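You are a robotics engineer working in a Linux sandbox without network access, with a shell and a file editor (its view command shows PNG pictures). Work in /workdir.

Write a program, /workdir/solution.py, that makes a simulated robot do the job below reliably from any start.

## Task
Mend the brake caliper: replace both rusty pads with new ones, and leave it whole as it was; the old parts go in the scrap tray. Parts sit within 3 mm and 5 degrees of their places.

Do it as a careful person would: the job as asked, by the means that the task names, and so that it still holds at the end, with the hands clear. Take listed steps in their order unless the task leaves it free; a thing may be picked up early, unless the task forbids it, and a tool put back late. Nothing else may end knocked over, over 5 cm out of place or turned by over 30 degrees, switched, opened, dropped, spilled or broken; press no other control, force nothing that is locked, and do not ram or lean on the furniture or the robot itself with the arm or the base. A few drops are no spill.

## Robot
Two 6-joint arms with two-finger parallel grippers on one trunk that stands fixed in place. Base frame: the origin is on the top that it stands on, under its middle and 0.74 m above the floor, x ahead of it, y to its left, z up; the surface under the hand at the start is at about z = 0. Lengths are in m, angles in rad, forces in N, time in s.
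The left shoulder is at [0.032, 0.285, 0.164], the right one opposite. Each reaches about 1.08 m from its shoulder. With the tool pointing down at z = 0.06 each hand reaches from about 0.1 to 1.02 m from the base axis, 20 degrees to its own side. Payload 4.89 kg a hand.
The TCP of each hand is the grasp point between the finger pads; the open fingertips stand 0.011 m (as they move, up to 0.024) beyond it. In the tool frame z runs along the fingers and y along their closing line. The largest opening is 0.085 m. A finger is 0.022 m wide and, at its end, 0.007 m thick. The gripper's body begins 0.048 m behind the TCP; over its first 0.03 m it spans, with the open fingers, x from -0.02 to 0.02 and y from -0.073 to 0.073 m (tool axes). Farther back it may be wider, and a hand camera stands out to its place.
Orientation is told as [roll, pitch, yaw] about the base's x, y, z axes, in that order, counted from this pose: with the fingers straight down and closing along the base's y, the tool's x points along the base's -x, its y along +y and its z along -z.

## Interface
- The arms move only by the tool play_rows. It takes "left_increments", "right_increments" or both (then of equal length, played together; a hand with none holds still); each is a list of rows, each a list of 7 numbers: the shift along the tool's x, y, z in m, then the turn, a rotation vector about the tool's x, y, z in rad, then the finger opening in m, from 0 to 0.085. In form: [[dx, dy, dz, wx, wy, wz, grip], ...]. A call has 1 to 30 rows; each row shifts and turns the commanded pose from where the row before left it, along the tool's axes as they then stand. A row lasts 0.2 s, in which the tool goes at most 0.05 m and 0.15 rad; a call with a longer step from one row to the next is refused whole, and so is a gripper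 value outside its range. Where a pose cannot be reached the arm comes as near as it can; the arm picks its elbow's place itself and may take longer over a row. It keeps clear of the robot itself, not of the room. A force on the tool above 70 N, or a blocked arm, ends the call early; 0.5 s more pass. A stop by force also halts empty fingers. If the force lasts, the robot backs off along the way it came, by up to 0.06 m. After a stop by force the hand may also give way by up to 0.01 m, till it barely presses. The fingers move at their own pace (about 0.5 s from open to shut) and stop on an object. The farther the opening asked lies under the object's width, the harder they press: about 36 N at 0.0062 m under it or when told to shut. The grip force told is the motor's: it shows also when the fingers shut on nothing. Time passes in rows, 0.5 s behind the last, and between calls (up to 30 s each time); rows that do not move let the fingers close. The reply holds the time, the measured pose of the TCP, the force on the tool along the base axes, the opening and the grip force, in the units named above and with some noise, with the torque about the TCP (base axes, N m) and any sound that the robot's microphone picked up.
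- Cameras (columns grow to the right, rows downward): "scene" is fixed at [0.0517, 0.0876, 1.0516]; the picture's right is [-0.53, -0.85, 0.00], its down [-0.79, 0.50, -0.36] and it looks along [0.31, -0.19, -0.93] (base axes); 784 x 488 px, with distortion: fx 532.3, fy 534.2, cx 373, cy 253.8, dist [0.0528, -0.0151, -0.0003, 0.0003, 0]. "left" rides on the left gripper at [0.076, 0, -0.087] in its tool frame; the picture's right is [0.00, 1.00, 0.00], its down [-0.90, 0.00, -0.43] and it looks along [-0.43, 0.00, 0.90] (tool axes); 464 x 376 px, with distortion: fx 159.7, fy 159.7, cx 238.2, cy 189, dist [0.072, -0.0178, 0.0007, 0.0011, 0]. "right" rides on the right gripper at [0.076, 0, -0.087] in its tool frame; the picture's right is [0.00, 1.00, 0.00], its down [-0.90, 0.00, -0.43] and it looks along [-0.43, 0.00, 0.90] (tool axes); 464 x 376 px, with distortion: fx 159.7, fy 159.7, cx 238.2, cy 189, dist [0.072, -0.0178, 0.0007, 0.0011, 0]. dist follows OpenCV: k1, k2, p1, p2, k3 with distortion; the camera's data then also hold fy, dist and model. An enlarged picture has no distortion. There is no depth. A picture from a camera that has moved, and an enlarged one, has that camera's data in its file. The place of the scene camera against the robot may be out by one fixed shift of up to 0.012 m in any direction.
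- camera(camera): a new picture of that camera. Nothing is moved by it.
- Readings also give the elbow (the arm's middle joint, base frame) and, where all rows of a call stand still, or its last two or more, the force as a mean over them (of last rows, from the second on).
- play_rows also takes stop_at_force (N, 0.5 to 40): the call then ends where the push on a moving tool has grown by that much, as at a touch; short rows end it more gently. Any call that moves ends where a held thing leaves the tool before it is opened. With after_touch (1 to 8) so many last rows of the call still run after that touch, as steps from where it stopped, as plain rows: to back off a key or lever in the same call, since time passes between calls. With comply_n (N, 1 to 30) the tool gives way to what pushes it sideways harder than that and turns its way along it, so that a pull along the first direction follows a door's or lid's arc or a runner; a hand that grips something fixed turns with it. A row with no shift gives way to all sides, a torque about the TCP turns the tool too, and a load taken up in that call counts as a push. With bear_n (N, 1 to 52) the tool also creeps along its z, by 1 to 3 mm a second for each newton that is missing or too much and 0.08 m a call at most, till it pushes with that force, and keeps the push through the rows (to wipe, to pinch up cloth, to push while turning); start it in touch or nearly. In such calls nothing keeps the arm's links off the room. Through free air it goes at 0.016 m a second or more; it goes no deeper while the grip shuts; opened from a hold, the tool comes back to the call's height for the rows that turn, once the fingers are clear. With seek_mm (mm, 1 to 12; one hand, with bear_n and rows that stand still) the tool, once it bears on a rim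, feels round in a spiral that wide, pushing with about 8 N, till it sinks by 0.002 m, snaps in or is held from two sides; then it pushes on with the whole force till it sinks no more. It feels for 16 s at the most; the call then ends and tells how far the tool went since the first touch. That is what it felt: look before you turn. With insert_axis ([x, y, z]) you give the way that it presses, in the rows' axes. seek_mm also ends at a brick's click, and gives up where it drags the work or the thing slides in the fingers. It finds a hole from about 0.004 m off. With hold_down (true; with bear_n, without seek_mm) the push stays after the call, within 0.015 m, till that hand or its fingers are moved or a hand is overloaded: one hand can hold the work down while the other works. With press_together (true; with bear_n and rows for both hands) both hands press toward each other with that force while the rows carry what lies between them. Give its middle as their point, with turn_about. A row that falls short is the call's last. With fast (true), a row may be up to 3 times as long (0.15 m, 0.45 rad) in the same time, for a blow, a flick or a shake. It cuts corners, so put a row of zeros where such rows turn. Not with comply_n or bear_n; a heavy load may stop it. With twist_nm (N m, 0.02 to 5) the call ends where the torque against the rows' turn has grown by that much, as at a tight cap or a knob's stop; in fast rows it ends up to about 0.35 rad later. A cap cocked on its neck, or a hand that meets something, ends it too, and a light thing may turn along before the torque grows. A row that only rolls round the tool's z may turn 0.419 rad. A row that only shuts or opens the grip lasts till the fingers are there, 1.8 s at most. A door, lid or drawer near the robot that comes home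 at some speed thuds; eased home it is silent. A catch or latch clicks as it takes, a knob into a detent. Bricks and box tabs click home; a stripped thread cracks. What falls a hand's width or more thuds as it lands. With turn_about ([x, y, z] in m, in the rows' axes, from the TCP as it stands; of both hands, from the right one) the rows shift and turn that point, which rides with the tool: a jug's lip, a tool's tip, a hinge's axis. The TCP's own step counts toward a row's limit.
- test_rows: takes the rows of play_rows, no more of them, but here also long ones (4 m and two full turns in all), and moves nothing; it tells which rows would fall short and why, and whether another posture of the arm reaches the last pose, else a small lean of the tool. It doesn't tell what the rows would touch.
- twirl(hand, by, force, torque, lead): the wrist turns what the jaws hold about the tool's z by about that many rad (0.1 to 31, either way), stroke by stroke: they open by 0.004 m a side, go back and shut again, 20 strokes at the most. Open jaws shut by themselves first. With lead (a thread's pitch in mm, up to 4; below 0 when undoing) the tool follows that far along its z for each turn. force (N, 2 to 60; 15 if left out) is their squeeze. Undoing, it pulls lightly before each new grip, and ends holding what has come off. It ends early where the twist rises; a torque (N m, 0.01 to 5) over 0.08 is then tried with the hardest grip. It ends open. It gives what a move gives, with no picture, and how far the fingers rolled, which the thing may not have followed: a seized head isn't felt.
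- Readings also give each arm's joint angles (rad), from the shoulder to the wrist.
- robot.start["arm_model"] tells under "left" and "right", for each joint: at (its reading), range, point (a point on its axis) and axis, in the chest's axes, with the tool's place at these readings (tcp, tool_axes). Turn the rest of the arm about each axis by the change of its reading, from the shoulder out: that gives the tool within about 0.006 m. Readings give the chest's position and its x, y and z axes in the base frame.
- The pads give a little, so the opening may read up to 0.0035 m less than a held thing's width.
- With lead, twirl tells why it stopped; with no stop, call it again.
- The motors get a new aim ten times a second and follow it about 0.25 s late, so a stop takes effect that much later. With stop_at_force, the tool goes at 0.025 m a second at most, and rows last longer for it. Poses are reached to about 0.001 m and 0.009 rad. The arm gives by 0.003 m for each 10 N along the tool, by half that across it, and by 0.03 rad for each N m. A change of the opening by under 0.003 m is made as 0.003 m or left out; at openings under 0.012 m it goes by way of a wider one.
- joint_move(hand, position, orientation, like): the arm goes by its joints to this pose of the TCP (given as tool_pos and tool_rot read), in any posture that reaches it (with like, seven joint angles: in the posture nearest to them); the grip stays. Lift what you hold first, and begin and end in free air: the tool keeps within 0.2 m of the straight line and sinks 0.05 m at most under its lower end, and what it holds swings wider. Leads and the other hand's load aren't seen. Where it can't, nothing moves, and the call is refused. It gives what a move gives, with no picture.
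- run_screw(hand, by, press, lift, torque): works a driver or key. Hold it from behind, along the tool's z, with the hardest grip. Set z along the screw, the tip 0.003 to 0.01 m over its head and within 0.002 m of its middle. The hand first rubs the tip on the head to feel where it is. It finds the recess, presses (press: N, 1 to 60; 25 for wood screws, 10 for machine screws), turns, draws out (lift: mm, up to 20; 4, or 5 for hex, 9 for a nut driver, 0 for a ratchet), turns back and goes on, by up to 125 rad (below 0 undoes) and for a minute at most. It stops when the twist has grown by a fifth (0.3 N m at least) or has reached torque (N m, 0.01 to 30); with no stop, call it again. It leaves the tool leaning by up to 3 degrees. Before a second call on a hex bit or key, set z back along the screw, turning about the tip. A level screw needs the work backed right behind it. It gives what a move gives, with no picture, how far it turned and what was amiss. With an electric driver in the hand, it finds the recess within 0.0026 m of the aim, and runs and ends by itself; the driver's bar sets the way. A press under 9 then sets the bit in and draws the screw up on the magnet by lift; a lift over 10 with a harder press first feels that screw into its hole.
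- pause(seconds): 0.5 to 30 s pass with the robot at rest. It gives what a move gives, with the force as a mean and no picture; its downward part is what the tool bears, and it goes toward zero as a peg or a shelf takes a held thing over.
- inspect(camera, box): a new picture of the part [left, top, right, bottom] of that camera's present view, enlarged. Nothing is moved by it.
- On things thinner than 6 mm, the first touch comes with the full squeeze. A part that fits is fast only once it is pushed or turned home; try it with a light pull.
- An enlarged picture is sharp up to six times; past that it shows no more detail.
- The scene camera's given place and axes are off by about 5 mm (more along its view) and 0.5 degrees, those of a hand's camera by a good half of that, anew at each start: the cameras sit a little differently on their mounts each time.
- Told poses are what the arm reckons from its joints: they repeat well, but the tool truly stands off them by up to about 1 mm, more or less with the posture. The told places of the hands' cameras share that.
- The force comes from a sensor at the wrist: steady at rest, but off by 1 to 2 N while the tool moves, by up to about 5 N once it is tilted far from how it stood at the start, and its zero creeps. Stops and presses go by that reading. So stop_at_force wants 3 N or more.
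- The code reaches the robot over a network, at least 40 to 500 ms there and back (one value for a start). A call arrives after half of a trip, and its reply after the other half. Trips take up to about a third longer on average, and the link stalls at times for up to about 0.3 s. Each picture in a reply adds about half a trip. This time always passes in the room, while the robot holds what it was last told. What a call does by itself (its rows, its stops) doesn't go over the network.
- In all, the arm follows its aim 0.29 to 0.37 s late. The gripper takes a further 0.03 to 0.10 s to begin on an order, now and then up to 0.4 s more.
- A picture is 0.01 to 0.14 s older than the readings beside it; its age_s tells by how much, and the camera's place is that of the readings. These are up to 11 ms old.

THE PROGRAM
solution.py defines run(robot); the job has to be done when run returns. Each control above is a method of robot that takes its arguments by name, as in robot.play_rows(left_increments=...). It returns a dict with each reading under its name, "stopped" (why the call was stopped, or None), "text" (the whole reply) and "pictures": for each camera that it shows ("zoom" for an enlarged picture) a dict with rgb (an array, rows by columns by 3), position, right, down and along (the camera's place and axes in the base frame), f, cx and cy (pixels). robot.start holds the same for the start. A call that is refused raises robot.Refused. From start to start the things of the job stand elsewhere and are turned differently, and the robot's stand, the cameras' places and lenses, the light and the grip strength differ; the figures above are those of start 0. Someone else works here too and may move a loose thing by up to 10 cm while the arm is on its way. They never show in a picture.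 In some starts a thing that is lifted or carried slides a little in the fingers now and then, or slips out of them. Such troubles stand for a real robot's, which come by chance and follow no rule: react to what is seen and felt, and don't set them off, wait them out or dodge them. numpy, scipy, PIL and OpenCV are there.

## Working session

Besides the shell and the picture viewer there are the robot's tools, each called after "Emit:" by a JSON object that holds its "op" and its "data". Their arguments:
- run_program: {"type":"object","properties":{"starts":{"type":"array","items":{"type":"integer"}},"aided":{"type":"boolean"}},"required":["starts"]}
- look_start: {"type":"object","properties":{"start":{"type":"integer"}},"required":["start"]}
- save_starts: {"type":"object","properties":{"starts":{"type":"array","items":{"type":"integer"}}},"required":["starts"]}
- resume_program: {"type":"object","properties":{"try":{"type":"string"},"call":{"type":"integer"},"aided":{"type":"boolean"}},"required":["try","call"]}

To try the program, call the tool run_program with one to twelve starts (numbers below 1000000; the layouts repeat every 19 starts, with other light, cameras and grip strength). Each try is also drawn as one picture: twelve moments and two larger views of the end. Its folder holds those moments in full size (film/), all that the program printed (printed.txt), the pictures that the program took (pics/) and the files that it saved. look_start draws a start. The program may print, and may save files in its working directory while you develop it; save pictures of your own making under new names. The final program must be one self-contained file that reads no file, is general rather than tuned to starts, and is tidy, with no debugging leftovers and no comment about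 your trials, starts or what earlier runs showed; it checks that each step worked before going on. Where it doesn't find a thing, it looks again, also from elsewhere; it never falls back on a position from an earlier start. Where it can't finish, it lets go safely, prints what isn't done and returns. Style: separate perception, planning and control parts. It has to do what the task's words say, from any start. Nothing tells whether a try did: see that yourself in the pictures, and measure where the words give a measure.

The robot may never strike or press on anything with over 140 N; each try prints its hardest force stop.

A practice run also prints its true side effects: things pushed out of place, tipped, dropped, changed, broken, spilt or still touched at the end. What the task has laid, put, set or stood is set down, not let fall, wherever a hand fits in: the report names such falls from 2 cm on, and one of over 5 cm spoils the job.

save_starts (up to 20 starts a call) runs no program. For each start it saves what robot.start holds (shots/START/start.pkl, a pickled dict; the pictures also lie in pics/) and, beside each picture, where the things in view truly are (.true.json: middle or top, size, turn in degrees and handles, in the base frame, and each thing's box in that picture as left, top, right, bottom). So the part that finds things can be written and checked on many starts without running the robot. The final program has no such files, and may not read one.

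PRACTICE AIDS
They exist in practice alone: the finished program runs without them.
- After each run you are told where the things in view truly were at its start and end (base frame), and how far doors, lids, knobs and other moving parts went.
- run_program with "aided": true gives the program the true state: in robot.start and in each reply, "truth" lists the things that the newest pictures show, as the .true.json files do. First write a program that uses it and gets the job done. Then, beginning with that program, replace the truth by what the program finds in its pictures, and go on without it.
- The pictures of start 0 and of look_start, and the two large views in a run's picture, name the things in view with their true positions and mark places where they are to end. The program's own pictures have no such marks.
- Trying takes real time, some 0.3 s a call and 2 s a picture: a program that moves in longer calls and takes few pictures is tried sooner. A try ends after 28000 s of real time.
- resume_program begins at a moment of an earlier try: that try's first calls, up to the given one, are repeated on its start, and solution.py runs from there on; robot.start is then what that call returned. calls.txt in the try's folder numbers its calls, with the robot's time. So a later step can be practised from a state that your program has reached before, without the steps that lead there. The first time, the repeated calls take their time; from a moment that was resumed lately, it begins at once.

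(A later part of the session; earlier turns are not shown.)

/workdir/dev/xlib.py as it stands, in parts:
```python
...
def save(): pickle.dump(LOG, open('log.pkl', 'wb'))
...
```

View /workdir/runs/039_start608/film.png

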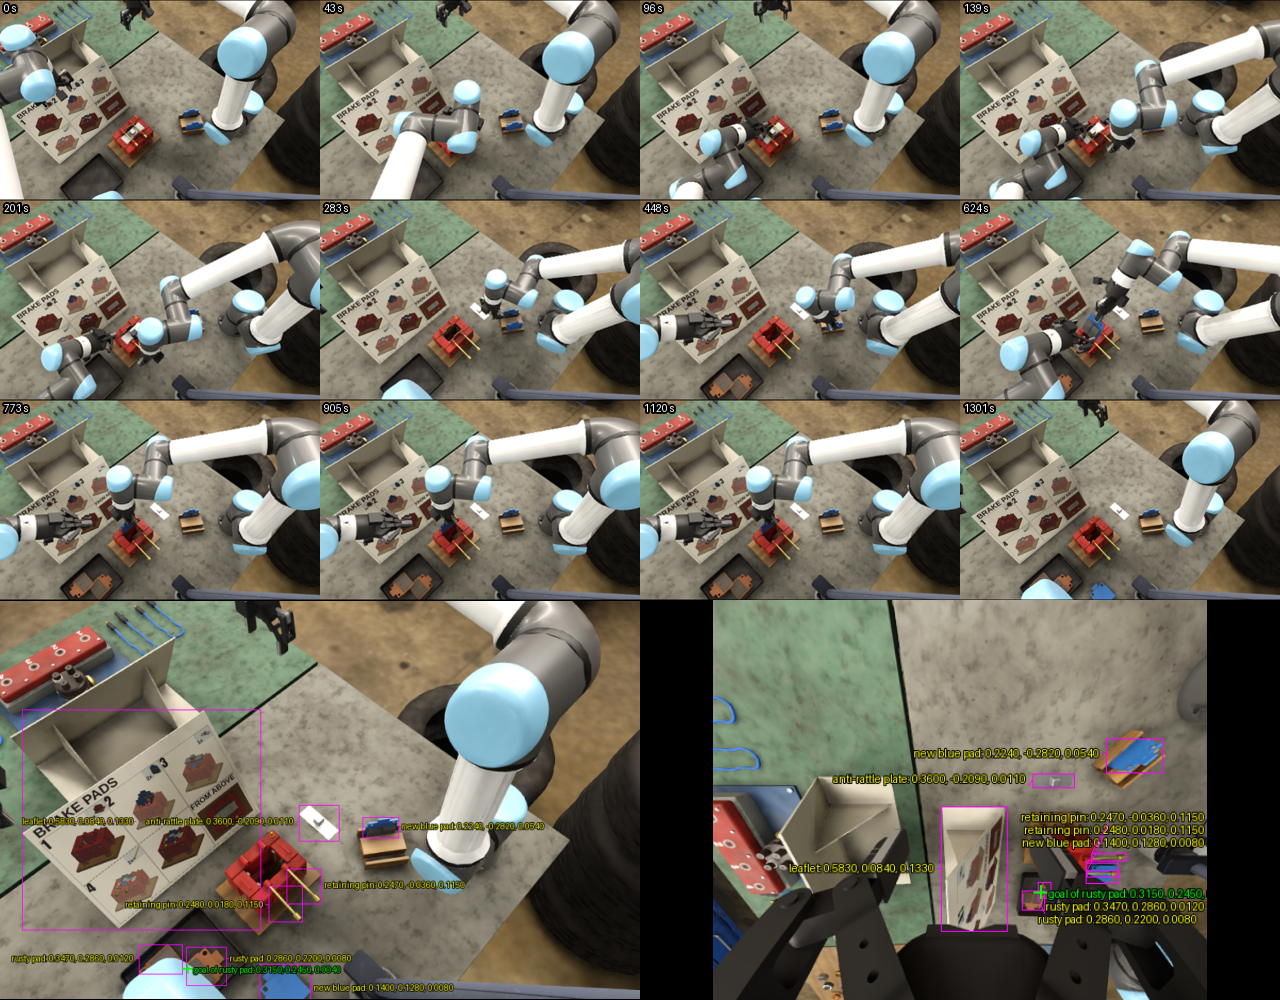

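```bash
cd /workdir && sed -n 200,350p runs/039_start608/calls.txt | cut -c1-220
```

```text
200 508.7 s play_rows
201 509.1 s inspect
202 511.0 s play_rows
203 514.3 s play_rows
204 515.8 s play_rows
205 517.2 s play_rows
206 518.7 s play_rows
207 521.0 s play_rows
208 522.9 s play_rows
209 525.5 s play_rows
210 529.2 s play_rows
211 535.1 s play_rows
212 536.0 s test_rows
213 536.4 s test_rows
214 541.0 s play_rows
215 543.1 s play_rows
216 543.5 s inspect
217 545.8 s play_rows
218 551.3 s play_rows
219 551.7 s inspect
220 553.7 s play_rows
221 556.9 s play_rows
222 558.4 s play_rows
223 559.8 s play_rows
224 561.3 s play_rows
225 563.6 s play_rows
226 565.4 s play_rows
227 569.3 s play_rows
228 573.8 s play_rows
229 578.4 s play_rows
230 578.8 s inspect
231 581.1 s play_rows
232 581.5 s inspect
233 591.7 s play_rows
234 598.8 s play_rows
235 605.8 s play_rows
236 607.1 s play_rows
237 610.4 s play_rows
238 611.8 s play_rows
239 613.3 s play_rows
240 614.8 s play_rows
241 617.0 s play_rows
242 618.9 s play_rows
243 620.7 s play_rows
244 624.4 s play_rows
245 629.6 s play_rows
246 630.0 s test_rows
247 636.3 s play_rows
248 640.3 s play_rows
249 640.7 s inspect
250 641.5 s inspect
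251 643.4 s play_rows
252 644.9 s play_rows
253 646.4 s play_rows
254 652.0 s play_rows
255 653.5 s play_rows
256 655.0 s play_rows
257 656.5 s play_rows
258 658.0 s play_rows
259 660.1 s play_rows
260 661.6 s play_rows
261 663.0 s play_rows
262 664.5 s play_rows
263 665.9 s play_rows
264 668.1 s play_rows
265 669.6 s play_rows
266 671.1 s play_rows
267 672.6 s play_rows
268 674.0 s play_rows
269 676.1 s play_rows
270 677.6 s play_rows
271 679.0 s play_rows
272 680.5 s play_rows
273 682.0 s play_rows
274 684.2 s play_rows
275 685.7 s play_rows
276 687.2 s play_rows
277 688.6 s play_rows
278 690.1 s play_rows
279 692.2 s play_rows
280 693.7 s play_rows
281 695.1 s play_rows
282 696.6 s play_rows
283 698.1 s play_rows
284 700.1 s play_rows
285 701.6 s play_rows
286 703.1 s play_rows
287 704.5 s play_rows
288 706.0 s play_rows
289 708.2 s play_rows
290 709.7 s play_rows
291 711.3 s play_rows
292 712.8 s play_rows
293 714.3 s play_rows
294 716.4 s play_rows
295 719.2 s play_rows
296 720.9 s play_rows
297 721.3 s test_rows
298 721.8 s inspect
299 722.6 s inspect
300 724.6 s play_rows
301 726.0 s play_rows
302 727.5 s play_rows
303 733.1 s play_rows
304 734.5 s play_rows
305 736.0 s play_rows
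306 737.5 s play_rows
307 739.0 s play_rows
308 741.2 s play_rows
309 742.6 s play_rows
310 744.1 s play_rows
311 745.6 s play_rows
312 747.7 s play_rows
313 749.1 s play_rows
314 750.6 s play_rows
315 752.1 s play_rows
316 753.5 s play_rows
317 755.7 s play_rows
318 757.1 s play_rows
319 758.6 s play_rows
320 760.1 s play_rows
321 761.6 s play_rows
322 763.7 s play_rows
323 765.1 s play_rows
324 766.6 s play_rows
325 768.0 s play_rows
326 769.5 s play_rows
327 771.6 s play_rows
328 773.0 s play_rows
329 774.5 s play_rows
330 776.6 s play_rows
331 778.1 s play_rows
332 779.5 s play_rows
333 781.0 s play_rows
334 782.5 s play_rows
335 784.6 s play_rows
336 786.0 s play_rows
337 787.7 s play_rows
338 789.2 s play_rows
339 790.7 s play_rows
340 792.8 s play_rows
341 795.6 s play_rows
342 797.3 s play_rows
343 797.7 s test_rows
344 798.1 s inspect
345 798.9 s inspect
346 800.8 s play_rows
347 802.3 s play_rows
348 803.8 s play_rows
349 809.3 s play_rows
350 810.8 s play_rows
```

```bash
cd /workdir && cat src/50_lookout.py src/30_planning.py
```

```text
# ==========================================================================================
# The job: looking for the things, and the steps of the repair
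# ==========================================================================================

OVERVIEW_HEIGHT = 0.45


def ball(centre, radius):
    return centre + radius * np.vstack([np.eye(3), -np.eye(3)])


def pin_place(head, axis):
    """The place of a pin with its head there, pointing along the axis, and with its y level."""
    side = unit(np.cross(Z, axis))
    return pose(head, np.c_[unit(axis), side, np.cross(unit(axis), side)])


def strayings(part, bench):
    """Where the part may have got unnoticed: the part at some such places, how far it may be from
    them, and the frame in which that is counted."""
    if part.shape is not PIN:
        places = [shifted(part.pose, slip * MM * Z) for slip in range(-24, 25, 3)]
    else:
        places = [part.pose @ pose(slip * MM * X, turn(Y, droop))
                  for slip in range(-20, 21, 4) for droop in range(-6, 13, 3)]
    spread, hinge = FREE, None
    if bench.in_hand(part):
        spread, hinge = PINCHED, part.support.pose
    elif part.shape is PIN and bench.boss_of(part) is not None:
        spread, hinge = HINGED, bench.caliper.pose @ bench.boss_of(part) @ BOSS
        places = [hinge @ pose(rotation=turn(Y, -droop)) @ pose(-out * MM * X) @ inverse(BOSS)
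                  for out in range(0, 85, 4) for droop in range(0, 1 + out // 5, 3)]
    return [part.at(place) for place in places], spread, hinge


def landings(part, bench):
    """The part at places where it may have come down without tumbling."""
    places = [shifted(part.pose, -fall * Z) for fall in np.arange(0, part.foot + 0.005, 0.005)]
    outward = -X if part.shape is PIN else Z
    places += [bench.caliper.pose @ seat @ pose(out * MM * outward)
               for seat in SEATS[part.shape] for out in range(0, 90, 5)]
    return [part.at(place) for place in places + [bench.stand.pose @ slot for slot in STAND_SLOTS]]


def attitudes(shape):
    """Rotations that cover the ways in which a part may lie."""
    if shape is PIN:
        return [turn(Z, yaw) @ turn(Y, tip) for yaw in range(0, 360, 5)
                for tip in (-60, -30, -10, 2, 15, 35, 60)]
    tips = (0, 115, 180) if shape is PLATE else (-90, 0, 90)
    at_rest = [turn(Z, yaw) @ turn(Y, tip) for yaw in range(0, 360, 10) for tip in tips]
    return at_rest + list(Rotation.random(400, random_state=0).as_matrix())


class Lookout:
    """Keeps what is known about the bench up to date, with the cameras on the hands."""

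    def __init__(self, bench, crew):
        self.bench, self.crew = bench, crew

    def view(self, arm, points):
        screens = [each.hand for each in self.crew.arms] + [Thing(TRUNK, pose())]
        strays = [part.shape.paint for part in self.bench.parts if part in self.bench.missing]
        return View(arm.photograph(points), arm.lens, screens, strays)

    def view_from(self, arm, tool, points):
        self.crew.travel(arm, tool)
        return self.view(arm, points)

    def whole(self, thing):
        return together(thing, self.bench.held_by(thing))

    def calibrate(self, arm):
        """Learn how the arm's camera sits on its mount, from views all round the caliper."""
        caliper, sign = self.bench.caliper, arm.sign
        self.inspect(caliper, arm)
        top = apply(caliper.pose, 0.1 * Z)
        tools = [shifted(viewpoint(top, 0.22, 0), aside * sign * Y) for aside in (-0.04, 0.11)]
        tools += [viewpoint(top, 0.3, -70 * sign, 30), viewpoint(top, 0.2, -160 * sign)]
        views = [self.view_from(arm, tool, ball(top, 0.08)) for tool in tools]
        others = self.bench.known(caliper)
        found = fit_with_mount(self.whole(caliper), views, others)
        if min(edge_share(found, [view], others) for view in views) < 0.45:
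            arm.lens.mount = np.zeros(6)
            raise Setback('the views of the caliper do not agree')
        self.bench.record(caliper, found.pose)

    # ----- things whose place is roughly known -----

    def inspect(self, thing, arm):
        """Go and check the thing from above."""
        yaw = eased_yaw(arm.aim, arm.sign)
        self.check(thing, arm, inboard(viewpoint(thing.centre, 0.2 + thing.shape.radius, yaw)))

    def check(self, thing, arm, tool, landmark=None):
        """Look from the tool pose, and correct the places of the thing and of what it rests on,
        or of a landmark.  A part is seen a second time: by the other hand if that is at the
        caliper, else from a step aside."""
        bench, helper = self.bench, self.crew.other(arm)
        if not bench.in_hand(thing):
            landmark = thing if thing in bench.supports else thing.support
        helped = landmark is bench.caliper and (
            helper.role == 'watch' or (helper.role == 'hold' and thing.support is arm))
        tools = [tool]
        if not helped and thing is not landmark:
            obstacles = [*bench.obstacles(arm), helper.hand]
            aside = sidestep(self.crew.skin(arm), tool, obstacles, arm.sign)
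            tools = [tool, aside] if tool is arm.aim else [aside, tool]
        points = np.vstack([apply(guess.pose, guess.shape.points)
                            for guess in strayings(thing, bench)[0]])
        if landmark is not None:
            body = landmark.shape.points
            points = np.vstack([points, apply(landmark.pose, body[body[:, 2] > 0.02])])
        views = [self.view_from(arm, each, points) for each in tools]
        if landmark is not None:
            self.follow_support(landmark, views)
        if thing is landmark:
            return
        if helped:
            views.append(self.view(helper, points))
            align(views[-1], self.whole(landmark), bench.known(landmark))
        self.follow_part(thing, views)

    def follow_support(self, support, views):
        whole = self.whole(support)
        evidence = Evidence(whole.shape, views, self.bench.known(support), support.centre, 0)
        self.note(support, evidence.best([whole, evidence.centred(whole, LEVEL)], LEVEL))

    def follow_part(self, part, views):
        """Find the part near its place.  A slight change of tilt is put down to the pictures."""
        bench = self.bench
        guesses, spread, hinge = strayings(part, bench)
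        centres = np.array([guess.centre for guess in guesses])
        evidence = Evidence(part.shape, views, bench.known(part), centres.mean(0),
                            np.ptp(centres, axis=0).max() / 2)
        found = evidence.best(guesses, spread, hinge)
        if found and part.shape is not PIN and angle(found.pose[2, :3], part.pose[2, :3]) < 2.5:
            untilted = part.at(shifted(part.pose, found.centre - part.centre))
            found = evidence.best([untilted], np.minimum(spread, UNTILTED), hinge) or found
        if bench.in_hand(part):
            found = found or self.pinpoint(part, views, part.centre)
        self.note(part, found)

    def note(self, thing, found):
        """Move the thing to where it was found; if it wasn't, it is missing."""
        bench = self.bench
        if found is None:
            if not bench.in_hand(thing):
                bench.lose(thing)
            raise Setback(f'the {thing.shape.name} is not where it was expected')
        place = found.pose
        if thing.shape is PIN:
            place = pin_place(place[:3, 3], place[:3, 0])
            if bench.drawn(found) < PIN_THREADED:
                place = bench.caliper.pose @ bench.boss_of(found) @ pose(-bench.drawn(found) * X)
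        if bench.in_hand(thing):
            thing.place = inverse(thing.support.pose) @ place
        else:
            bench.record(thing, place)

    # ----- things that are missing -----

    def find(self, thing):
        """Search the bench for a thing, beginning where it was last known to be."""
        recognise = self.recognise_part if thing in self.bench.parts else self.recognise_support
        for station in stations(thing.centre):
            with tolerating_setbacks():
                arm = self.crew.scout(station)
                tool = inboard(viewpoint(station, OVERVIEW_HEIGHT, 0))
                found = recognise(thing, arm, self.view_from(arm, tool, ball(station, 0.17)))
                if found is not None:
                    self.note(thing, found)
                    return
        raise Setback(f'the {thing.shape.name} is nowhere to be seen')

    def recognise_support(self, support, arm, overview):
        """The caliper, the stand or the tray as the overview and a closer look show it; or None."""
        whole, others = self.whole(support), self.bench.known(support)
        if support.shape is TRAY:
            rims = rectangles(overview, (0.165, 0.205), 0.028, others, 3)
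            guesses = [whole.at(grounded(TRAY, rim, 0)) for rim in rims]
            return Evidence(TRAY, [overview], others, None, 0).best(guesses, LEVEL)
        for spot in unexplained_spots(support.shape, overview, others)[:4]:
            spot = overview.on_level(overview.project(spot), 1.5 * support.shape.middle[2])
            view = self.view(arm, ball(spot, support.shape.radius + 0.02))
            evidence = Evidence(whole.shape, [view], others, spot, 0.02)
            guesses = [evidence.centred(whole.at(pose(spot * (1, 1, 0), turn(Z, yaw))), LEVEL)
                       for yaw in range(-90, 90, 5)]
            found = evidence.best(guesses, LEVEL)
            if found is not None:
                return found
        return None

    def recognise_part(self, part, _, overview):
        """The part, if views from three sides show it where the overview has its paint; or None."""
        spots = [spot for spot in unexplained_spots(part.shape, overview, self.bench.known(part))
                 if 0.03 < spot[0] < self.bench.far_end() + 0.15]
        for spot in sorted(spots, key=lambda spot: np.linalg.norm((spot - part.centre)[:2]))[:3]:
            arm = self.crew.scout(spot)
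            above = viewpoint(np.maximum(spot, (0.2, -1, 0)), OVERVIEW_HEIGHT - 0.06 - spot[2], 0)
            views = [self.view_from(arm, inboard(shifted(above, offset)),
                                    ball(spot, part.shape.radius + 0.03))
                     for offset in (0.15 * Y, 0.1 * X, -0.15 * Y)]
            found = self.pinpoint(part, views, spot)
            if found is not None:
                return found
        return None

    def pinpoint(self, part, views, spot):
        """The part as the views show it near the spot, lying in any way; or None."""
        shape = part.shape
        evidence = Evidence(shape, views, self.bench.known(part), spot, 0.04)
        guesses = [part.at(pose(spot - rotation @ shape.middle, rotation))
                   for rotation in attitudes(shape)]
        return evidence.best(evidence.sifted(guesses) + landings(part, self.bench), FREE)


# ==========================================================================================
# Planning: what is known, what to do next, where to grip, where to put, and which way to go
# ==========================================================================================

DOWN = np.diag([-1.0, 1.0, -1.0])   # the tool's axes at roll, pitch and yaw zero
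WIDEST = 0.085
HOVER = 0.045                       # a hand stops this far short of a grasp for its last look
EASY_YAW = 55                       # turned so far inward, a wrist is amid its range
INBOARD = 0.29                      # farther to the side, a shoulder sweeps over the bench
ABOVE_ALL = 0.15                    # nothing on the bench is higher, wherever it has been moved
MEETING = np.array([0.3, 0, 0.26])  # where one hand takes a part over from the other

# How far from its seat a part may be seen and still be taken to sit in it.
SEAT_PLAY = {PIN: np.array([1.6, 2.5, 2.5]) * MM, PLATE: np.array([2.5, 2.2, 1.4]) * MM,
             NEW_PAD: np.array([2.8, 2.8, 2.2]) * MM, RUSTY_PAD: np.array([5, 5, 5]) * MM}


class Bench:
    """What is known about the things.  The place of a missing one is only where to look first."""

    def __init__(self):
        self.caliper = Thing(CALIPER, pose((0.32, 0, 0)))
        self.stand = Thing(STAND, pose((0.32, -0.25, 0)))
        self.tray = Thing(TRAY, pose((0.32, 0.25, 0)))
        self.plate = Thing(PLATE, PLATE_SEATS[0], self.caliper)
        self.pins = [Thing(PIN, seat, self.caliper) for seat in PIN_SEATS]
        self.rusty_pads = [Thing(RUSTY_PAD, seat, self.caliper) for seat in PAD_SEATS]
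        self.new_pads = [Thing(NEW_PAD, slot, self.stand) for slot in STAND_SLOTS]
        self.supports = [self.caliper, self.stand, self.tray]
        self.parts = [self.plate, *self.pins, *self.rusty_pads, *self.new_pads]
        self.missing = list(self.supports)
        self.fallen = set()   # parts that have slipped out of a hand and are yet to be put in place

    def known(self, *left_out):
        """The things with a known place, but for those named and what they hold."""
        gone = [*left_out, *self.missing]
        return [thing for thing in self.supports + self.parts
                if thing not in gone and thing.support not in gone]

    def held_by(self, support):
        return [part for part in self.parts if part.support is support and part not in self.missing]

    def in_hand(self, thing):
        return thing.support is not None and thing.support not in self.supports

    def far_end(self):
        """How far ahead of the robot the farthest thing of the job rests."""
        resting = itertools.filterfalse(self.in_hand, self.supports + self.parts)
        return max(thing.centre[0] for thing in resting)

    def obstacles(self, *left_out):
        backdrop = Thing(BACKDROP, pose(self.far_end() * X))
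        return [*self.known(*left_out), Thing(TRUNK, pose()), backdrop]

    def record(self, thing, place):
        """Note that the thing rests at that place, and on what."""
        thing.place, thing.support = place, None
        if thing in self.missing:
            self.missing.remove(thing)
        for support in self.supports:
            if thing in self.parts and support not in self.missing and rests_on(thing, support):
                thing.place, thing.support = inverse(support.pose) @ place, support
                return

    def lose(self, thing):
        thing.place, thing.support = thing.pose, None
        if thing not in self.missing:
            self.missing.append(thing)

    def doubt(self, things):
        """Something is where nothing should be, so these things are to be looked for anew."""
        for thing in things:
            self.lose(thing)

    def seat_of(self, part):
        """The seat of the caliper in which the part sits properly, or None."""
        for seat in SEATS[part.shape] if part.support is self.caliper else ():
            middle = pose(part.shape.middle)
            off = inverse(seat @ middle) @ part.place @ middle
            if np.all(np.abs(off[:3, 3]) < SEAT_PLAY[part.shape]) and apart(off, pose())[1] < 4:
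                return seat
        return None

    def boss_of(self, pin):
        """The seat whose front boss holds the pin, or None."""
        for seat in PIN_SEATS:
            hole = inverse(pin.pose) @ self.caliper.pose @ seat
            mouth = apply(hole, 8 * MM * X)
            if (np.linalg.norm(mouth[1:]) < 3 * MM and 0 < mouth[0] < 92 * MM
                    and angle(hole[:3, 0], X) < 15):
                return seat
        return None

    def free_seats(self, part):
        """The seats for the part that no other part is in."""
        taken = [self.boss_of(other) if other.shape is PIN else self.seat_of(other)
                 for other in self.parts if other is not part]
        return [seat for seat in SEATS[part.shape] if not any(seat is used for used in taken)]

    def drawn(self, pin):
        """How far the pin stands out from its seat; inf if it is in none."""
        seat = self.boss_of(pin)
        return np.inf if seat is None else stand_out(pin, self.caliper.pose @ seat)

    def is_done(self, part):
        """Whether the part is known to be where it has to end, and has not just fallen there."""
        if part in self.fallen:
            return False
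        if part in self.rusty_pads:
            return part.support is self.tray and part.foot < 0.02 and inset(part, self.tray) > 0
        return self.seat_of(part) is not None

    def undone(self):
        return [part for part in self.parts if not self.is_done(part)]


def rests_on(thing, support):
    overhang = 0.03 if thing.foot > 0.06 else 0.0
    centre = apply(inverse(support.pose), thing.centre)
    return np.all(np.abs(centre[:2]) < support.shape.points[:, :2].max(0) + overhang)


def inset(thing, support):
    """How far, seen from above, the thing keeps within the support's outline."""
    points = apply(inverse(support.pose) @ thing.pose, thing.shape.points)
    return np.min(support.shape.points[:, :2].max(0) - np.abs(points[:, :2]))


def stand_out(pin, seat):
    return -(inverse(seat) @ pin.pose)[0, 3]


def levelled(pin, seat):
    """The pin's pose once it is in line with the seat."""
    return seat @ pose(-stand_out(pin, seat) * X)


def next_step(bench):
    """What to do next, and to which thing; None when the job is done."""
    for thing in bench.supports + bench.parts:
        if thing in bench.missing:
            return 'find', thing
    undone = bench.undone()
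    undone.sort(key=lambda part: part.shape is not NEW_PAD or part.support is not bench.caliper)
    undone.sort(key=lambda part: not bench.in_hand(part))
    pads = [part for part in undone if part.shape in (RUSTY_PAD, NEW_PAD)]
    must_open = any(pad.shape is NEW_PAD or pad.support is bench.caliper for pad in pads)
    if must_open or bench.plate in undone:
        for pin in bench.pins:
            if bench.drawn(pin) < PIN_CLEAR:
                return 'draw', pin
    if must_open and bench.plate.support is not None:
        return 'lay aside', bench.plate
    if pads:
        return ('seat' if pads[0].shape is NEW_PAD else 'scrap'), pads[0]
    if bench.plate in undone:
        return 'seat', bench.plate
    if undone:
        return ('insert' if bench.boss_of(undone[0]) is None else 'push home'), undone[0]
    return None
```

```bash
cd /workdir && python3 -c "
from PIL import Image
import glob
fs=['225','227','230','232','240','243','259','262','274','276','295','296']
ims=[Image.open(f'runs/039_start608/pics/{f}_zoom.png').convert('RGB') for f in fs]
W=400;H=330
M=Image.new('RGB',(4*W,3*H))
for i,im in enumerate(ims):
    im.thumbnail((W,H)); M.paste(im,((i%4)*W,(i//4)*H))
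M.save('/tmp/m608.png')
"; cat src/32_grasps.py; cat src/40_control.py
```

```text
# The tool's pose in the part's frame, the width held, the opening to come with, and a penalty.
Grasp = collections.namedtuple('Grasp', 'pose width opening cost')
# A pose to bring a part to, the pose in which it comes to rest there, a penalty, and how far
# the tool may lean.
Goal = collections.namedtuple('Goal', 'pose rest cost most_lean')


def pinch(site, closing, width, along, depth, cost=0.0):
    """The grasp whose fingers point along as given and end depth beyond the site (all in mm)."""
    tips = (np.asarray(site) + depth * along) * MM
    return Grasp(pose(tips - along * fingertip(width * MM),
                      np.c_[np.cross(closing, along), closing, along]),
                 width * MM, min((width + 14) * MM, WIDEST), cost)


PIN_GRASP = pinch((-4.5, 0, 0), -Y, 12, -Z, 4.5)
PIN_PRESS = pinch((-18.5, 0, 0), -Y, 0, -Z, 6)._replace(opening=0.0)   # shut, behind the head
PIN_FORK = pinch((18.5, 0, 0), -Y, 7.5, -Z, 7)   # astride the shaft, before the head


def sites(shape):
    """Where a part can be pinched: a spot, the closing line, the width, depths and a penalty."""
    if shape is PIN:
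        return [((22, 0, 0), Y, 6, (4, 2), 0), ((50, 0, 0), Y, 6, (4, 2), 2)]
    if shape is PLATE:
        return [((0, 0, 14.5), Y, 20, (10, 5, 0), 0), ((0, 0, 14.5), X, 20, (10, 5), 3)] + [
            ((0, y, 1), closing, width, (12, 3, -7), 3)
            for y in (-42, 42) for closing, width in ((X, 39), (Z, 2))]
    thickness = np.ptp(shape.points[:, 0]) / MM
    return [((0, 0, 78), X, 5, (12, 2), 0), ((thickness / 2 - 2.5, 0, 27), X, thickness, (-12,), 3),
            ((0, 0, 30), Y, 76, (12, 5, 1.5), 3), ((0, 0, 70), Y, 70, (12, 5, 1.5), 6),
            ((0, 26, 39), Z, 78, (12, 5, 1.5), 6), ((0, -26, 39), Z, 78, (12, 5, 1.5), 6)]


def bites(grasp, shape):
    """Whether both fingers bear well on the part, and the hand meets it nowhere else."""
    face = lattice(np.arange(-10.5, 11), np.arange(-30.5, 0)).reshape(-1, 2) * MM
    face[:, 1] += fingertip(grasp.width)
    faces = [np.insert(face, 1, side * (grasp.width / 2 - 0.8 * MM), axis=1) for side in (-1, 1)]
    areas = [np.sum(Thing(shape, inverse(grasp.pose)).distance(face) < 0) for face in faces]
    return min(areas) > 15 and hand(grasp.width, grasp.pose).distance(shape.skin).min() > -0.6 * MM


@functools.lru_cache(maxsize=None)
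def grasps_of(shape):
    """The sound pinches from all round each site, best first."""
    grasps = []
    for site, closing, width, depths, cost in sites(shape):
        rounds = range(0, 360, 30 if cost else 15)
        for degrees, depth, flip in itertools.product(rounds, depths, (1, -1)):
            along = turn(closing, degrees) @ np.roll(closing, 1)
            grasp = pinch(site, flip * closing, width, along, depth,
                          cost + (depths[0] - depth) / 4 + (degrees % 90 > 0))
            if bites(grasp, shape):
                grasps.append(grasp)
    return sorted(grasps, key=lambda grasp: grasp.cost)


def lean_and_twist(tool, sign):
    """The tool's lean from straight down (a rotation vector), and how far it is twisted from the
    middle of the wrist's range.  sign is 1 for the left arm and -1 for the right."""
    axis, degrees = unit(np.cross(-Z, tool[:3, 2])), angle(-Z, tool[:3, 2])
    righting = turn(Z, EASY_YAW * sign) @ turn(axis, -degrees)
    return np.r_[axis * degrees, heading(righting @ -tool[:3, 0])]


def eased_yaw(tool, sign):
    """The yaw nearest to the tool's that the wrist can take anywhere over the bench."""
    return np.clip(lean_and_twist(tool, sign)[3], -90, 90) - EASY_YAW * sign


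def upright(tool, sign):
    """The axes of a tool that points straight down, with such a yaw."""
    return turn(Z, eased_yaw(tool, sign)) @ DOWN


def shoulder_room(tool, sign):
    """How far the wrist is from the upright axis of its arm."""
    return np.linalg.norm(apply(tool, -0.22 * Z)[:2] - (0.06, 0.42 * sign))


def cramp(tool, sign):
    """How much room the wrist lacks by its own shoulder, and the hand by the trunk."""
    by_trunk = Thing(TRUNK, pose()).distance(apply(tool, hand(0.03).shape.points)).min()
    return max(0.225 - shoulder_room(tool, sign), 0) + max(0.02 - by_trunk, 0)


def strain(tool, sign):
    """A penalty for a tool that is cramped, twisted, or leans, most of all toward its shoulder."""
    *lean, twist = lean_and_twist(tool, sign)
    lean = np.linalg.norm(lean)
    return (lean * (0.033 + max(0.3 - shoulder_room(tool, sign), 0)) + (lean / 45) ** 4
            + (twist / 90) ** 2 + 300 * cramp(tool, sign))


def hand_fits(grasp, place, obstacles):
    """Whether the hand has room to come to the grasp, and to shut, with the part at that place."""
    stages = ((grasp.opening, 0), (grasp.width, 0), (grasp.opening, HOVER / 2),
              (grasp.opening, HOVER))
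    return all(gap(apply(place @ grasp.pose @ pose(-back * Z), hand(opening).shape.skin),
                   obstacles) > -0.7 * MM for opening, back in stages)


def takings(part, grasps, obstacles, sign):
    """The grasps with which a hand can take the part where it is, best first."""
    grasps = [grasp._replace(cost=grasp.cost + strain(part.pose @ grasp.pose, sign))
              for grasp in grasps]
    return [grasp for grasp in sorted(grasps, key=lambda grasp: grasp.cost)
            if grasp.cost < 18 and hand_fits(grasp, part.pose, obstacles)]


def release(tool, width):
    """The opening to let go with.  A part that leans on the lower finger is let down on it."""
    return WIDEST if abs(tool[2, 1]) > 0.55 else min(width + 0.012, WIDEST)


def leavings(grasps, goals, obstacles, sign):
    """The pairs of a grasp and a goal at which a hand can leave the part, best first."""
    pairs = [(grasp.cost + goal.cost + strain(goal.pose @ grasp.pose, sign), grasp, goal)
             for grasp in grasps for goal in goals
             if -goal.pose[2, :3] @ grasp.pose[:3, 2] > np.cos(np.radians(goal.most_lean))]
    for _, grasp, goal in sorted(pairs, key=lambda pair: pair[0]):
        parting = grasp._replace(opening=release(goal.pose @ grasp.pose, grasp.width))
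        if hand_fits(parting, goal.pose, obstacles):
            yield grasp, goal


def agree(a, b):
    """Whether two hands can hold a part with these grasps at once."""
    return 55 < angle(a.pose[:3, 2], b.pose[:3, 2]) < 125 and hand(a.opening, a.pose).distance(
        apply(b.pose, hand(b.opening).shape.skin)).min() > 4 * MM


def relays(shape, firsts, lasts):
    """Pairs of one of the first grasps and a grasp for the other hand to take the part over
    with: one of the last grasps, or else one from which a further handing over leads to those."""
    for first, last in itertools.product(firsts, lasts):
        if agree(first, last):
            yield first, last
    middles = [grasp for grasp in grasps_of(shape) if any(agree(grasp, last) for last in lasts)]
    for first, middle in itertools.product(firsts, middles):
        if agree(first, middle):
            yield first, middle


def meeting_place(shape, left, right):
    """The part's pose at which both grasps hold it with each hand leaning in from its side."""
    a, b = left.pose[:3, 2], right.pose[:3, 2]
    up, across = -unit(a + b), unit(b - a)
    return pose(MEETING, np.array([np.cross(across, up), across, up])) @ pose(-shape.middle)


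def way_in(shape):
    """The places, in the frame of a part's seat, that lead up to the seat.  A pad passes the bosses
    on their inner side before it goes down its slot.  The plate goes between the pads one edge
    after the other, since they may lean toward each other."""
    ways = {PLATE: [(0, 50, 0), (2.5, 44, -18), (2.5, 31, -18), (-2.5, 29, -18), (-2.5, 20, -18),
                    (0, 14, 0)],
            NEW_PAD: [(3, 105, 0), (3, 68, 0), (-0.3, 65, 0), (-0.3, 42, 0), (0.5, 12, 0)],
            PIN: [(-99, 25, 0), (-97, 0, 0), (-85, 0, 0)]}
    return [pose((x * MM, 0, z * MM), turn(Y, tilt)) for x, z, tilt in ways[shape]]


def seat_goals(bench, part):
    """The free seats; a pin is only brought up to its seat, and the plate is best not turned."""
    short = way_in(PIN)[-1] if part.shape is PIN else pose()
    return [Goal(bench.caliper.pose @ seat @ short, bench.caliper.pose @ seat,
                 2 * index * (part.shape is PLATE), 35 if part.shape is NEW_PAD else 20)
            for index, seat in enumerate(bench.free_seats(part))]


def layings(shape, spot, cost):
    """The ways to lay a part down with its middle at a spot.  A pad comes to lie flat; held by
    its faces, it is stood on its foot and tipped half the way."""
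    turns = [(np.eye(3), np.eye(3))]
    if shape in (RUSTY_PAD, NEW_PAD):
        turns = [(turn(Y, side * lean), turn(Y, side * 90))
                 for lean in (42, 90) for side in (1, -1)]
    for yaw, (held, lying) in itertools.product(range(0, 360, 90), turns):
        foot = spot @ pose(rotation=turn(Z, yaw)) @ pose(-lying @ shape.middle)
        yield Goal(*(grounded(shape, foot @ pose(rotation=each), spot[2, 3])
                     for each in (held, lying)), cost, 70)


def tray_goals(bench, pad):
    """Ways to lay a pad in the tray, beside rather than on the other, and clear of the walls even
    if it has slid in the fingers."""
    tray = bench.tray
    goals, others = [], [other for other in bench.held_by(tray) if other is not pad]
    for x, y, end in itertools.product((-0.031, 0, 0.031), (0.051, 0.044, 0.031), (-1, 1)):
        spot = tray.pose @ pose((x, y * end, TRAY_FLOOR))
        room = min([0.1] + [np.linalg.norm(spot[:3, 3] - other.centre) for other in others])
        goals += layings(pad.shape, spot, (0.1 - room) * 100)
    return [goal for goal in goals if inset(pad.at(goal.rest), tray) > 0.011
            and inset(pad.at(goal.pose @ pose(-0.024 * Z)), tray) > 0.006]


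def bench_goals(bench, part):
    """Ways to lay a part on a free piece of the bench near the caliper."""
    caliper, obstacles = bench.caliper.pose, bench.obstacles(part)
    spots = lattice(np.arange(0.12, caliper[0, 3] + 0.04, 0.02), np.arange(-INBOARD, 0.2, 0.02))
    spots = np.c_[spots.reshape(-1, 2), np.zeros(spots[..., 0].size)]
    room = np.min([thing.distance(spots + height * Z) for thing in obstacles
                   for height in (0.005, 0.119)], axis=0)
    costs = 10 * np.linalg.norm(spots - caliper[:3, 3], axis=1) + 80 * np.maximum(0.09 - room, 0)
    goals = [goal for index in costs.argsort()[:6]
             for goal in layings(part.shape, pose(spots[index], caliper[:3, :3]), costs[index])]
    return [goal for goal in goals if all(
        thing.distance(apply(goal.rest, part.shape.skin)).min() > 0.008 for thing in obstacles)]


# ==========================================================================================
# Control: moving one arm, and both without getting in each other's way
# ==========================================================================================

EMPTY = 0.9 * MM   # fingers that shut this far hold nothing
# Where to try, one after the other, for a way in (mm from where it should be).
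ASIDES = [(0, 0), (1, 0), (-1, 0), (0, 1.6), (0, -1.6), (2, 0), (-2, 0), (0, 3), (0, -3)]


class Setback(Exception):
    """A step went wrong in a way that another look and another try may put right."""


@contextlib.contextmanager
def tolerating_setbacks():
    try:
        yield
    except Setback as setback:
        print(f'  {setback}')


class Arm:
    """One arm with its gripper and camera.  aim is the pose that was last commanded."""

    def __init__(self, robot, side, readings):
        self.robot, self.side, self.readings = robot, side, readings
        self.sign = 1 if side == 'left' else -1
        self.lens = Lens()
        self.role = 'work'
        self.gripping = False
        self.opening = min(self.width, WIDEST)
        self.aim = self.pose

    @property
    def pose(self):
        rotation = Rotation.from_euler('xyz', self.readings[f'{self.side}_tool_rot'])
        return pose(self.readings[f'{self.side}_tool_pos'], rotation.as_matrix() @ DOWN)

    @property
    def force(self):
        return np.array(self.readings[f'{self.side}_contact_force'])

    @property
    def width(self):
        return self.readings[f'{self.side}_gripper_width']

    @property
    def hand(self):
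        return hand(self.width, self.pose)

    def increments(self, poses):
        """The rows that lead through the poses.  Each makes up for the rounding of the last."""
        rows, reached = [], self.aim
        for goal in poses:
            step = inverse(reached) @ goal
            row = np.r_[step[:3, 3].round(4), rotvec(step[:3, :3]).round(3)]
            rows.append([*row.tolist(), float(self.opening)])
            reached = reached @ nudge(row)
        return {f'{self.side}_increments': rows}

    def call(self, control, **arguments):
        try:
            return getattr(self.robot, control)(**arguments)
        except self.robot.Refused as refusal:
            raise Setback(f'the robot refused: {refusal}') from refusal

    def play(self, poses, **options):
        """Run through the poses, a row for each.  Returns False if a touch ended the move."""
        for first in range(0, len(poses), 30):
            part = poses[first:first + 30]
            reply = self.call('play_rows', **self.increments(part), **options)
            self.readings.update(reply)
            self.aim = self.pose if reply['stopped'] else part[-1]
            if reply['stopped'] and 'as much as was asked' not in reply['stopped']:
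                raise Setback(f'the {self.side} arm {reply["stopped"]}')
            if self.gripping and self.width < EMPTY:
                self.gripping = False
                raise Setback(f'the {self.side} hand has lost what it held')
            if reply['stopped']:
                return False
        return True

    def reaches(self, goals):
        """Whether the arm could go through these poses from where it is."""
        poses = [between(a, b, share, self.sign)
                 for a, b in zip([self.aim, *goals], goals) for share in (0.5, 1)]
        return 'short' not in self.call('test_rows', **self.increments(poses))['text']

    def fly(self, corners):
        """Go through free air from corner to corner, easing in and out."""
        poses = []
        for a, b in zip([self.aim, *corners], corners):
            distance, degrees = apart(a, b)
            count = int(np.ceil(max(distance / 0.022, degrees / 5, np.sqrt(distance / 0.006))))
            shares = (1 - np.cos(np.linspace(0, np.pi, count + 1)[1:])) / 2
            poses += [between(a, b, share, self.sign) for share in shares]
        self.play(poses + corners[-1:])
        distance, degrees = apart(self.pose, corners[-1])
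        if distance > 4 * MM or degrees > 1:
            with tolerating_setbacks():
                self.stay()
        self.aim = self.pose
        if distance > 0.012 or degrees > 4:
            raise Setback(f'the {self.side} arm did not get where it was sent')

    def stay(self):
        """Command the very pose that the arm has, in place of one that it did not reach."""
        position, orientation, joints = (list(self.readings[f'{self.side}_{name}'])
                                         for name in ('tool_pos', 'tool_rot', 'joint angles'))
        self.readings.update(self.call('joint_move', hand=self.side, position=position,
                                       orientation=orientation, like=joints))

    def slide(self, goal, pace=4 * MM, touch=None):
        """Go slowly along a line, pace a row.  Returns False at a touch of that force."""
        distance, degrees = apart(self.aim, goal)
        count = int(np.ceil(max(distance / pace, degrees / 2, 1)))
        poses = [between(self.aim, goal, (k + 1) / count, self.sign) for k in range(count)]
        return self.play(poses + [goal], **({'stop_at_force': touch} if touch else {}))

    def settle(self, goal):
        """Bring the tool exactly to a goal close by, in free air."""
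        for _ in range(3):
            distance, degrees = apart(self.pose, goal)
            self.aim = self.pose
            if distance < 0.45 * MM and degrees < 0.3:
                return
            self.slide(goal)

    def feel_way(self, goal, axes):
        """Go to the goal against the last of the axes; after a touch, try again a little aside
        along the other two.  Returns whether the tool got there."""
        out = axes[:, 2]
        for aside in ASIDES:
            trial = shifted(goal, axes[:, :2] @ aside * MM)
            if any(aside):
                short = (self.pose - goal)[:3, 3] @ out
                self.slide(shifted(self.aim, 3 * MM * out))
                self.settle(shifted(trial, (short + 3 * MM) * out))
            if self.slide(trial, 1.5 * MM, touch=5):
                return True
        return False

    def haul(self, goal):
        """Bring the tool to the goal against a steady drag, under which the arm gives.  It stops
        where the drag grows so much that the held caliper would be dragged along."""
        for stroke, most in [(0.012, 28)] + 3 * [(0.1, 25)]:
            lack = (goal - self.pose)[:3, 3]
            way, length = unit(lack), min(np.linalg.norm(lack), stroke)
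            touch = float(np.clip(most + self.force @ way, 6, 30))
            if length < 0.9 * MM or not self.slide(shifted(self.aim, length * way), touch=touch):
                return

    def wriggle(self, frame, length):
        """Pull slowly against the frame's x while rocking about it, which eases a tight fit."""
        tool = inverse(frame) @ self.aim
        self.play([frame @ pose(-way * X, turn(X, 10 - 2.5 * abs(row % 8 - 4))) @ tool
                   for row, way in enumerate(np.arange(0, length, 0.15 * MM))])

    def centre_in_play(self, way):
        """Feel how far the held thing lets the tool go along a line, and stay halfway."""
        self.ease()
        start, ends = self.aim, []
        for side in (1, -1):
            self.slide(shifted(start, 7 * MM * side * way), MM, touch=6)
            ends.append((self.pose - start)[:3, 3] @ way)
            self.slide(start)
        self.slide(shifted(start, np.clip(np.mean(ends), -2.5 * MM, 2.5 * MM) * way), MM)

    def set_opening(self, opening):
        self.opening, self.gripping = opening, False
        self.play([self.aim] * 3)
        self.gripping = opening == 0 and self.width > EMPTY

    def ease(self, force=(0, 0, 0)):
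        """Give way, while in contact, till the tool feels that force and no other."""
        for _ in range(4):
            excess = self.force - force
            if np.linalg.norm(excess) < 2.5:
                return
            self.slide(shifted(self.aim, excess * 0.18 * MM), 2 * MM)

    def hold_down(self, force):
        """Press straight down on what the fingertips touch, and keep the push."""
        self.ease(force * Z)
        self.play([self.aim] * 4, bear_n=force, hold_down=True,
                  insert_axis=(-self.aim[2, :3]).tolist())

    def photograph(self, points):
        """An enlarged picture that takes in the points."""
        whole = self.robot.start['pictures'][self.side]
        size = np.array(whole['rgb'].shape[1::-1])
        local = apply(inverse(self.pose @ CAMERA), points)
        flat = local[:, :2] / np.maximum(local[:, 2:], 0.02)
        bend = 1 + whole['dist'][0] * np.minimum(np.sum(flat ** 2, axis=1, keepdims=True), 1)
        pixels = np.clip(flat * bend * whole['f'] + [whole['cx'], whole['cy']], 0, size)
        half = size / 2 * np.clip(1.2 * max(np.ptp(pixels, axis=0) / size), 1 / 6, 1)
        middle = np.clip((pixels.min(0) + pixels.max(0)) / 2, half, size - half)
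        window = np.r_[middle - half, middle + half].round().astype(int).tolist()
        return self.call('inspect', camera=self.side, box=window)['pictures']['zoom']
```

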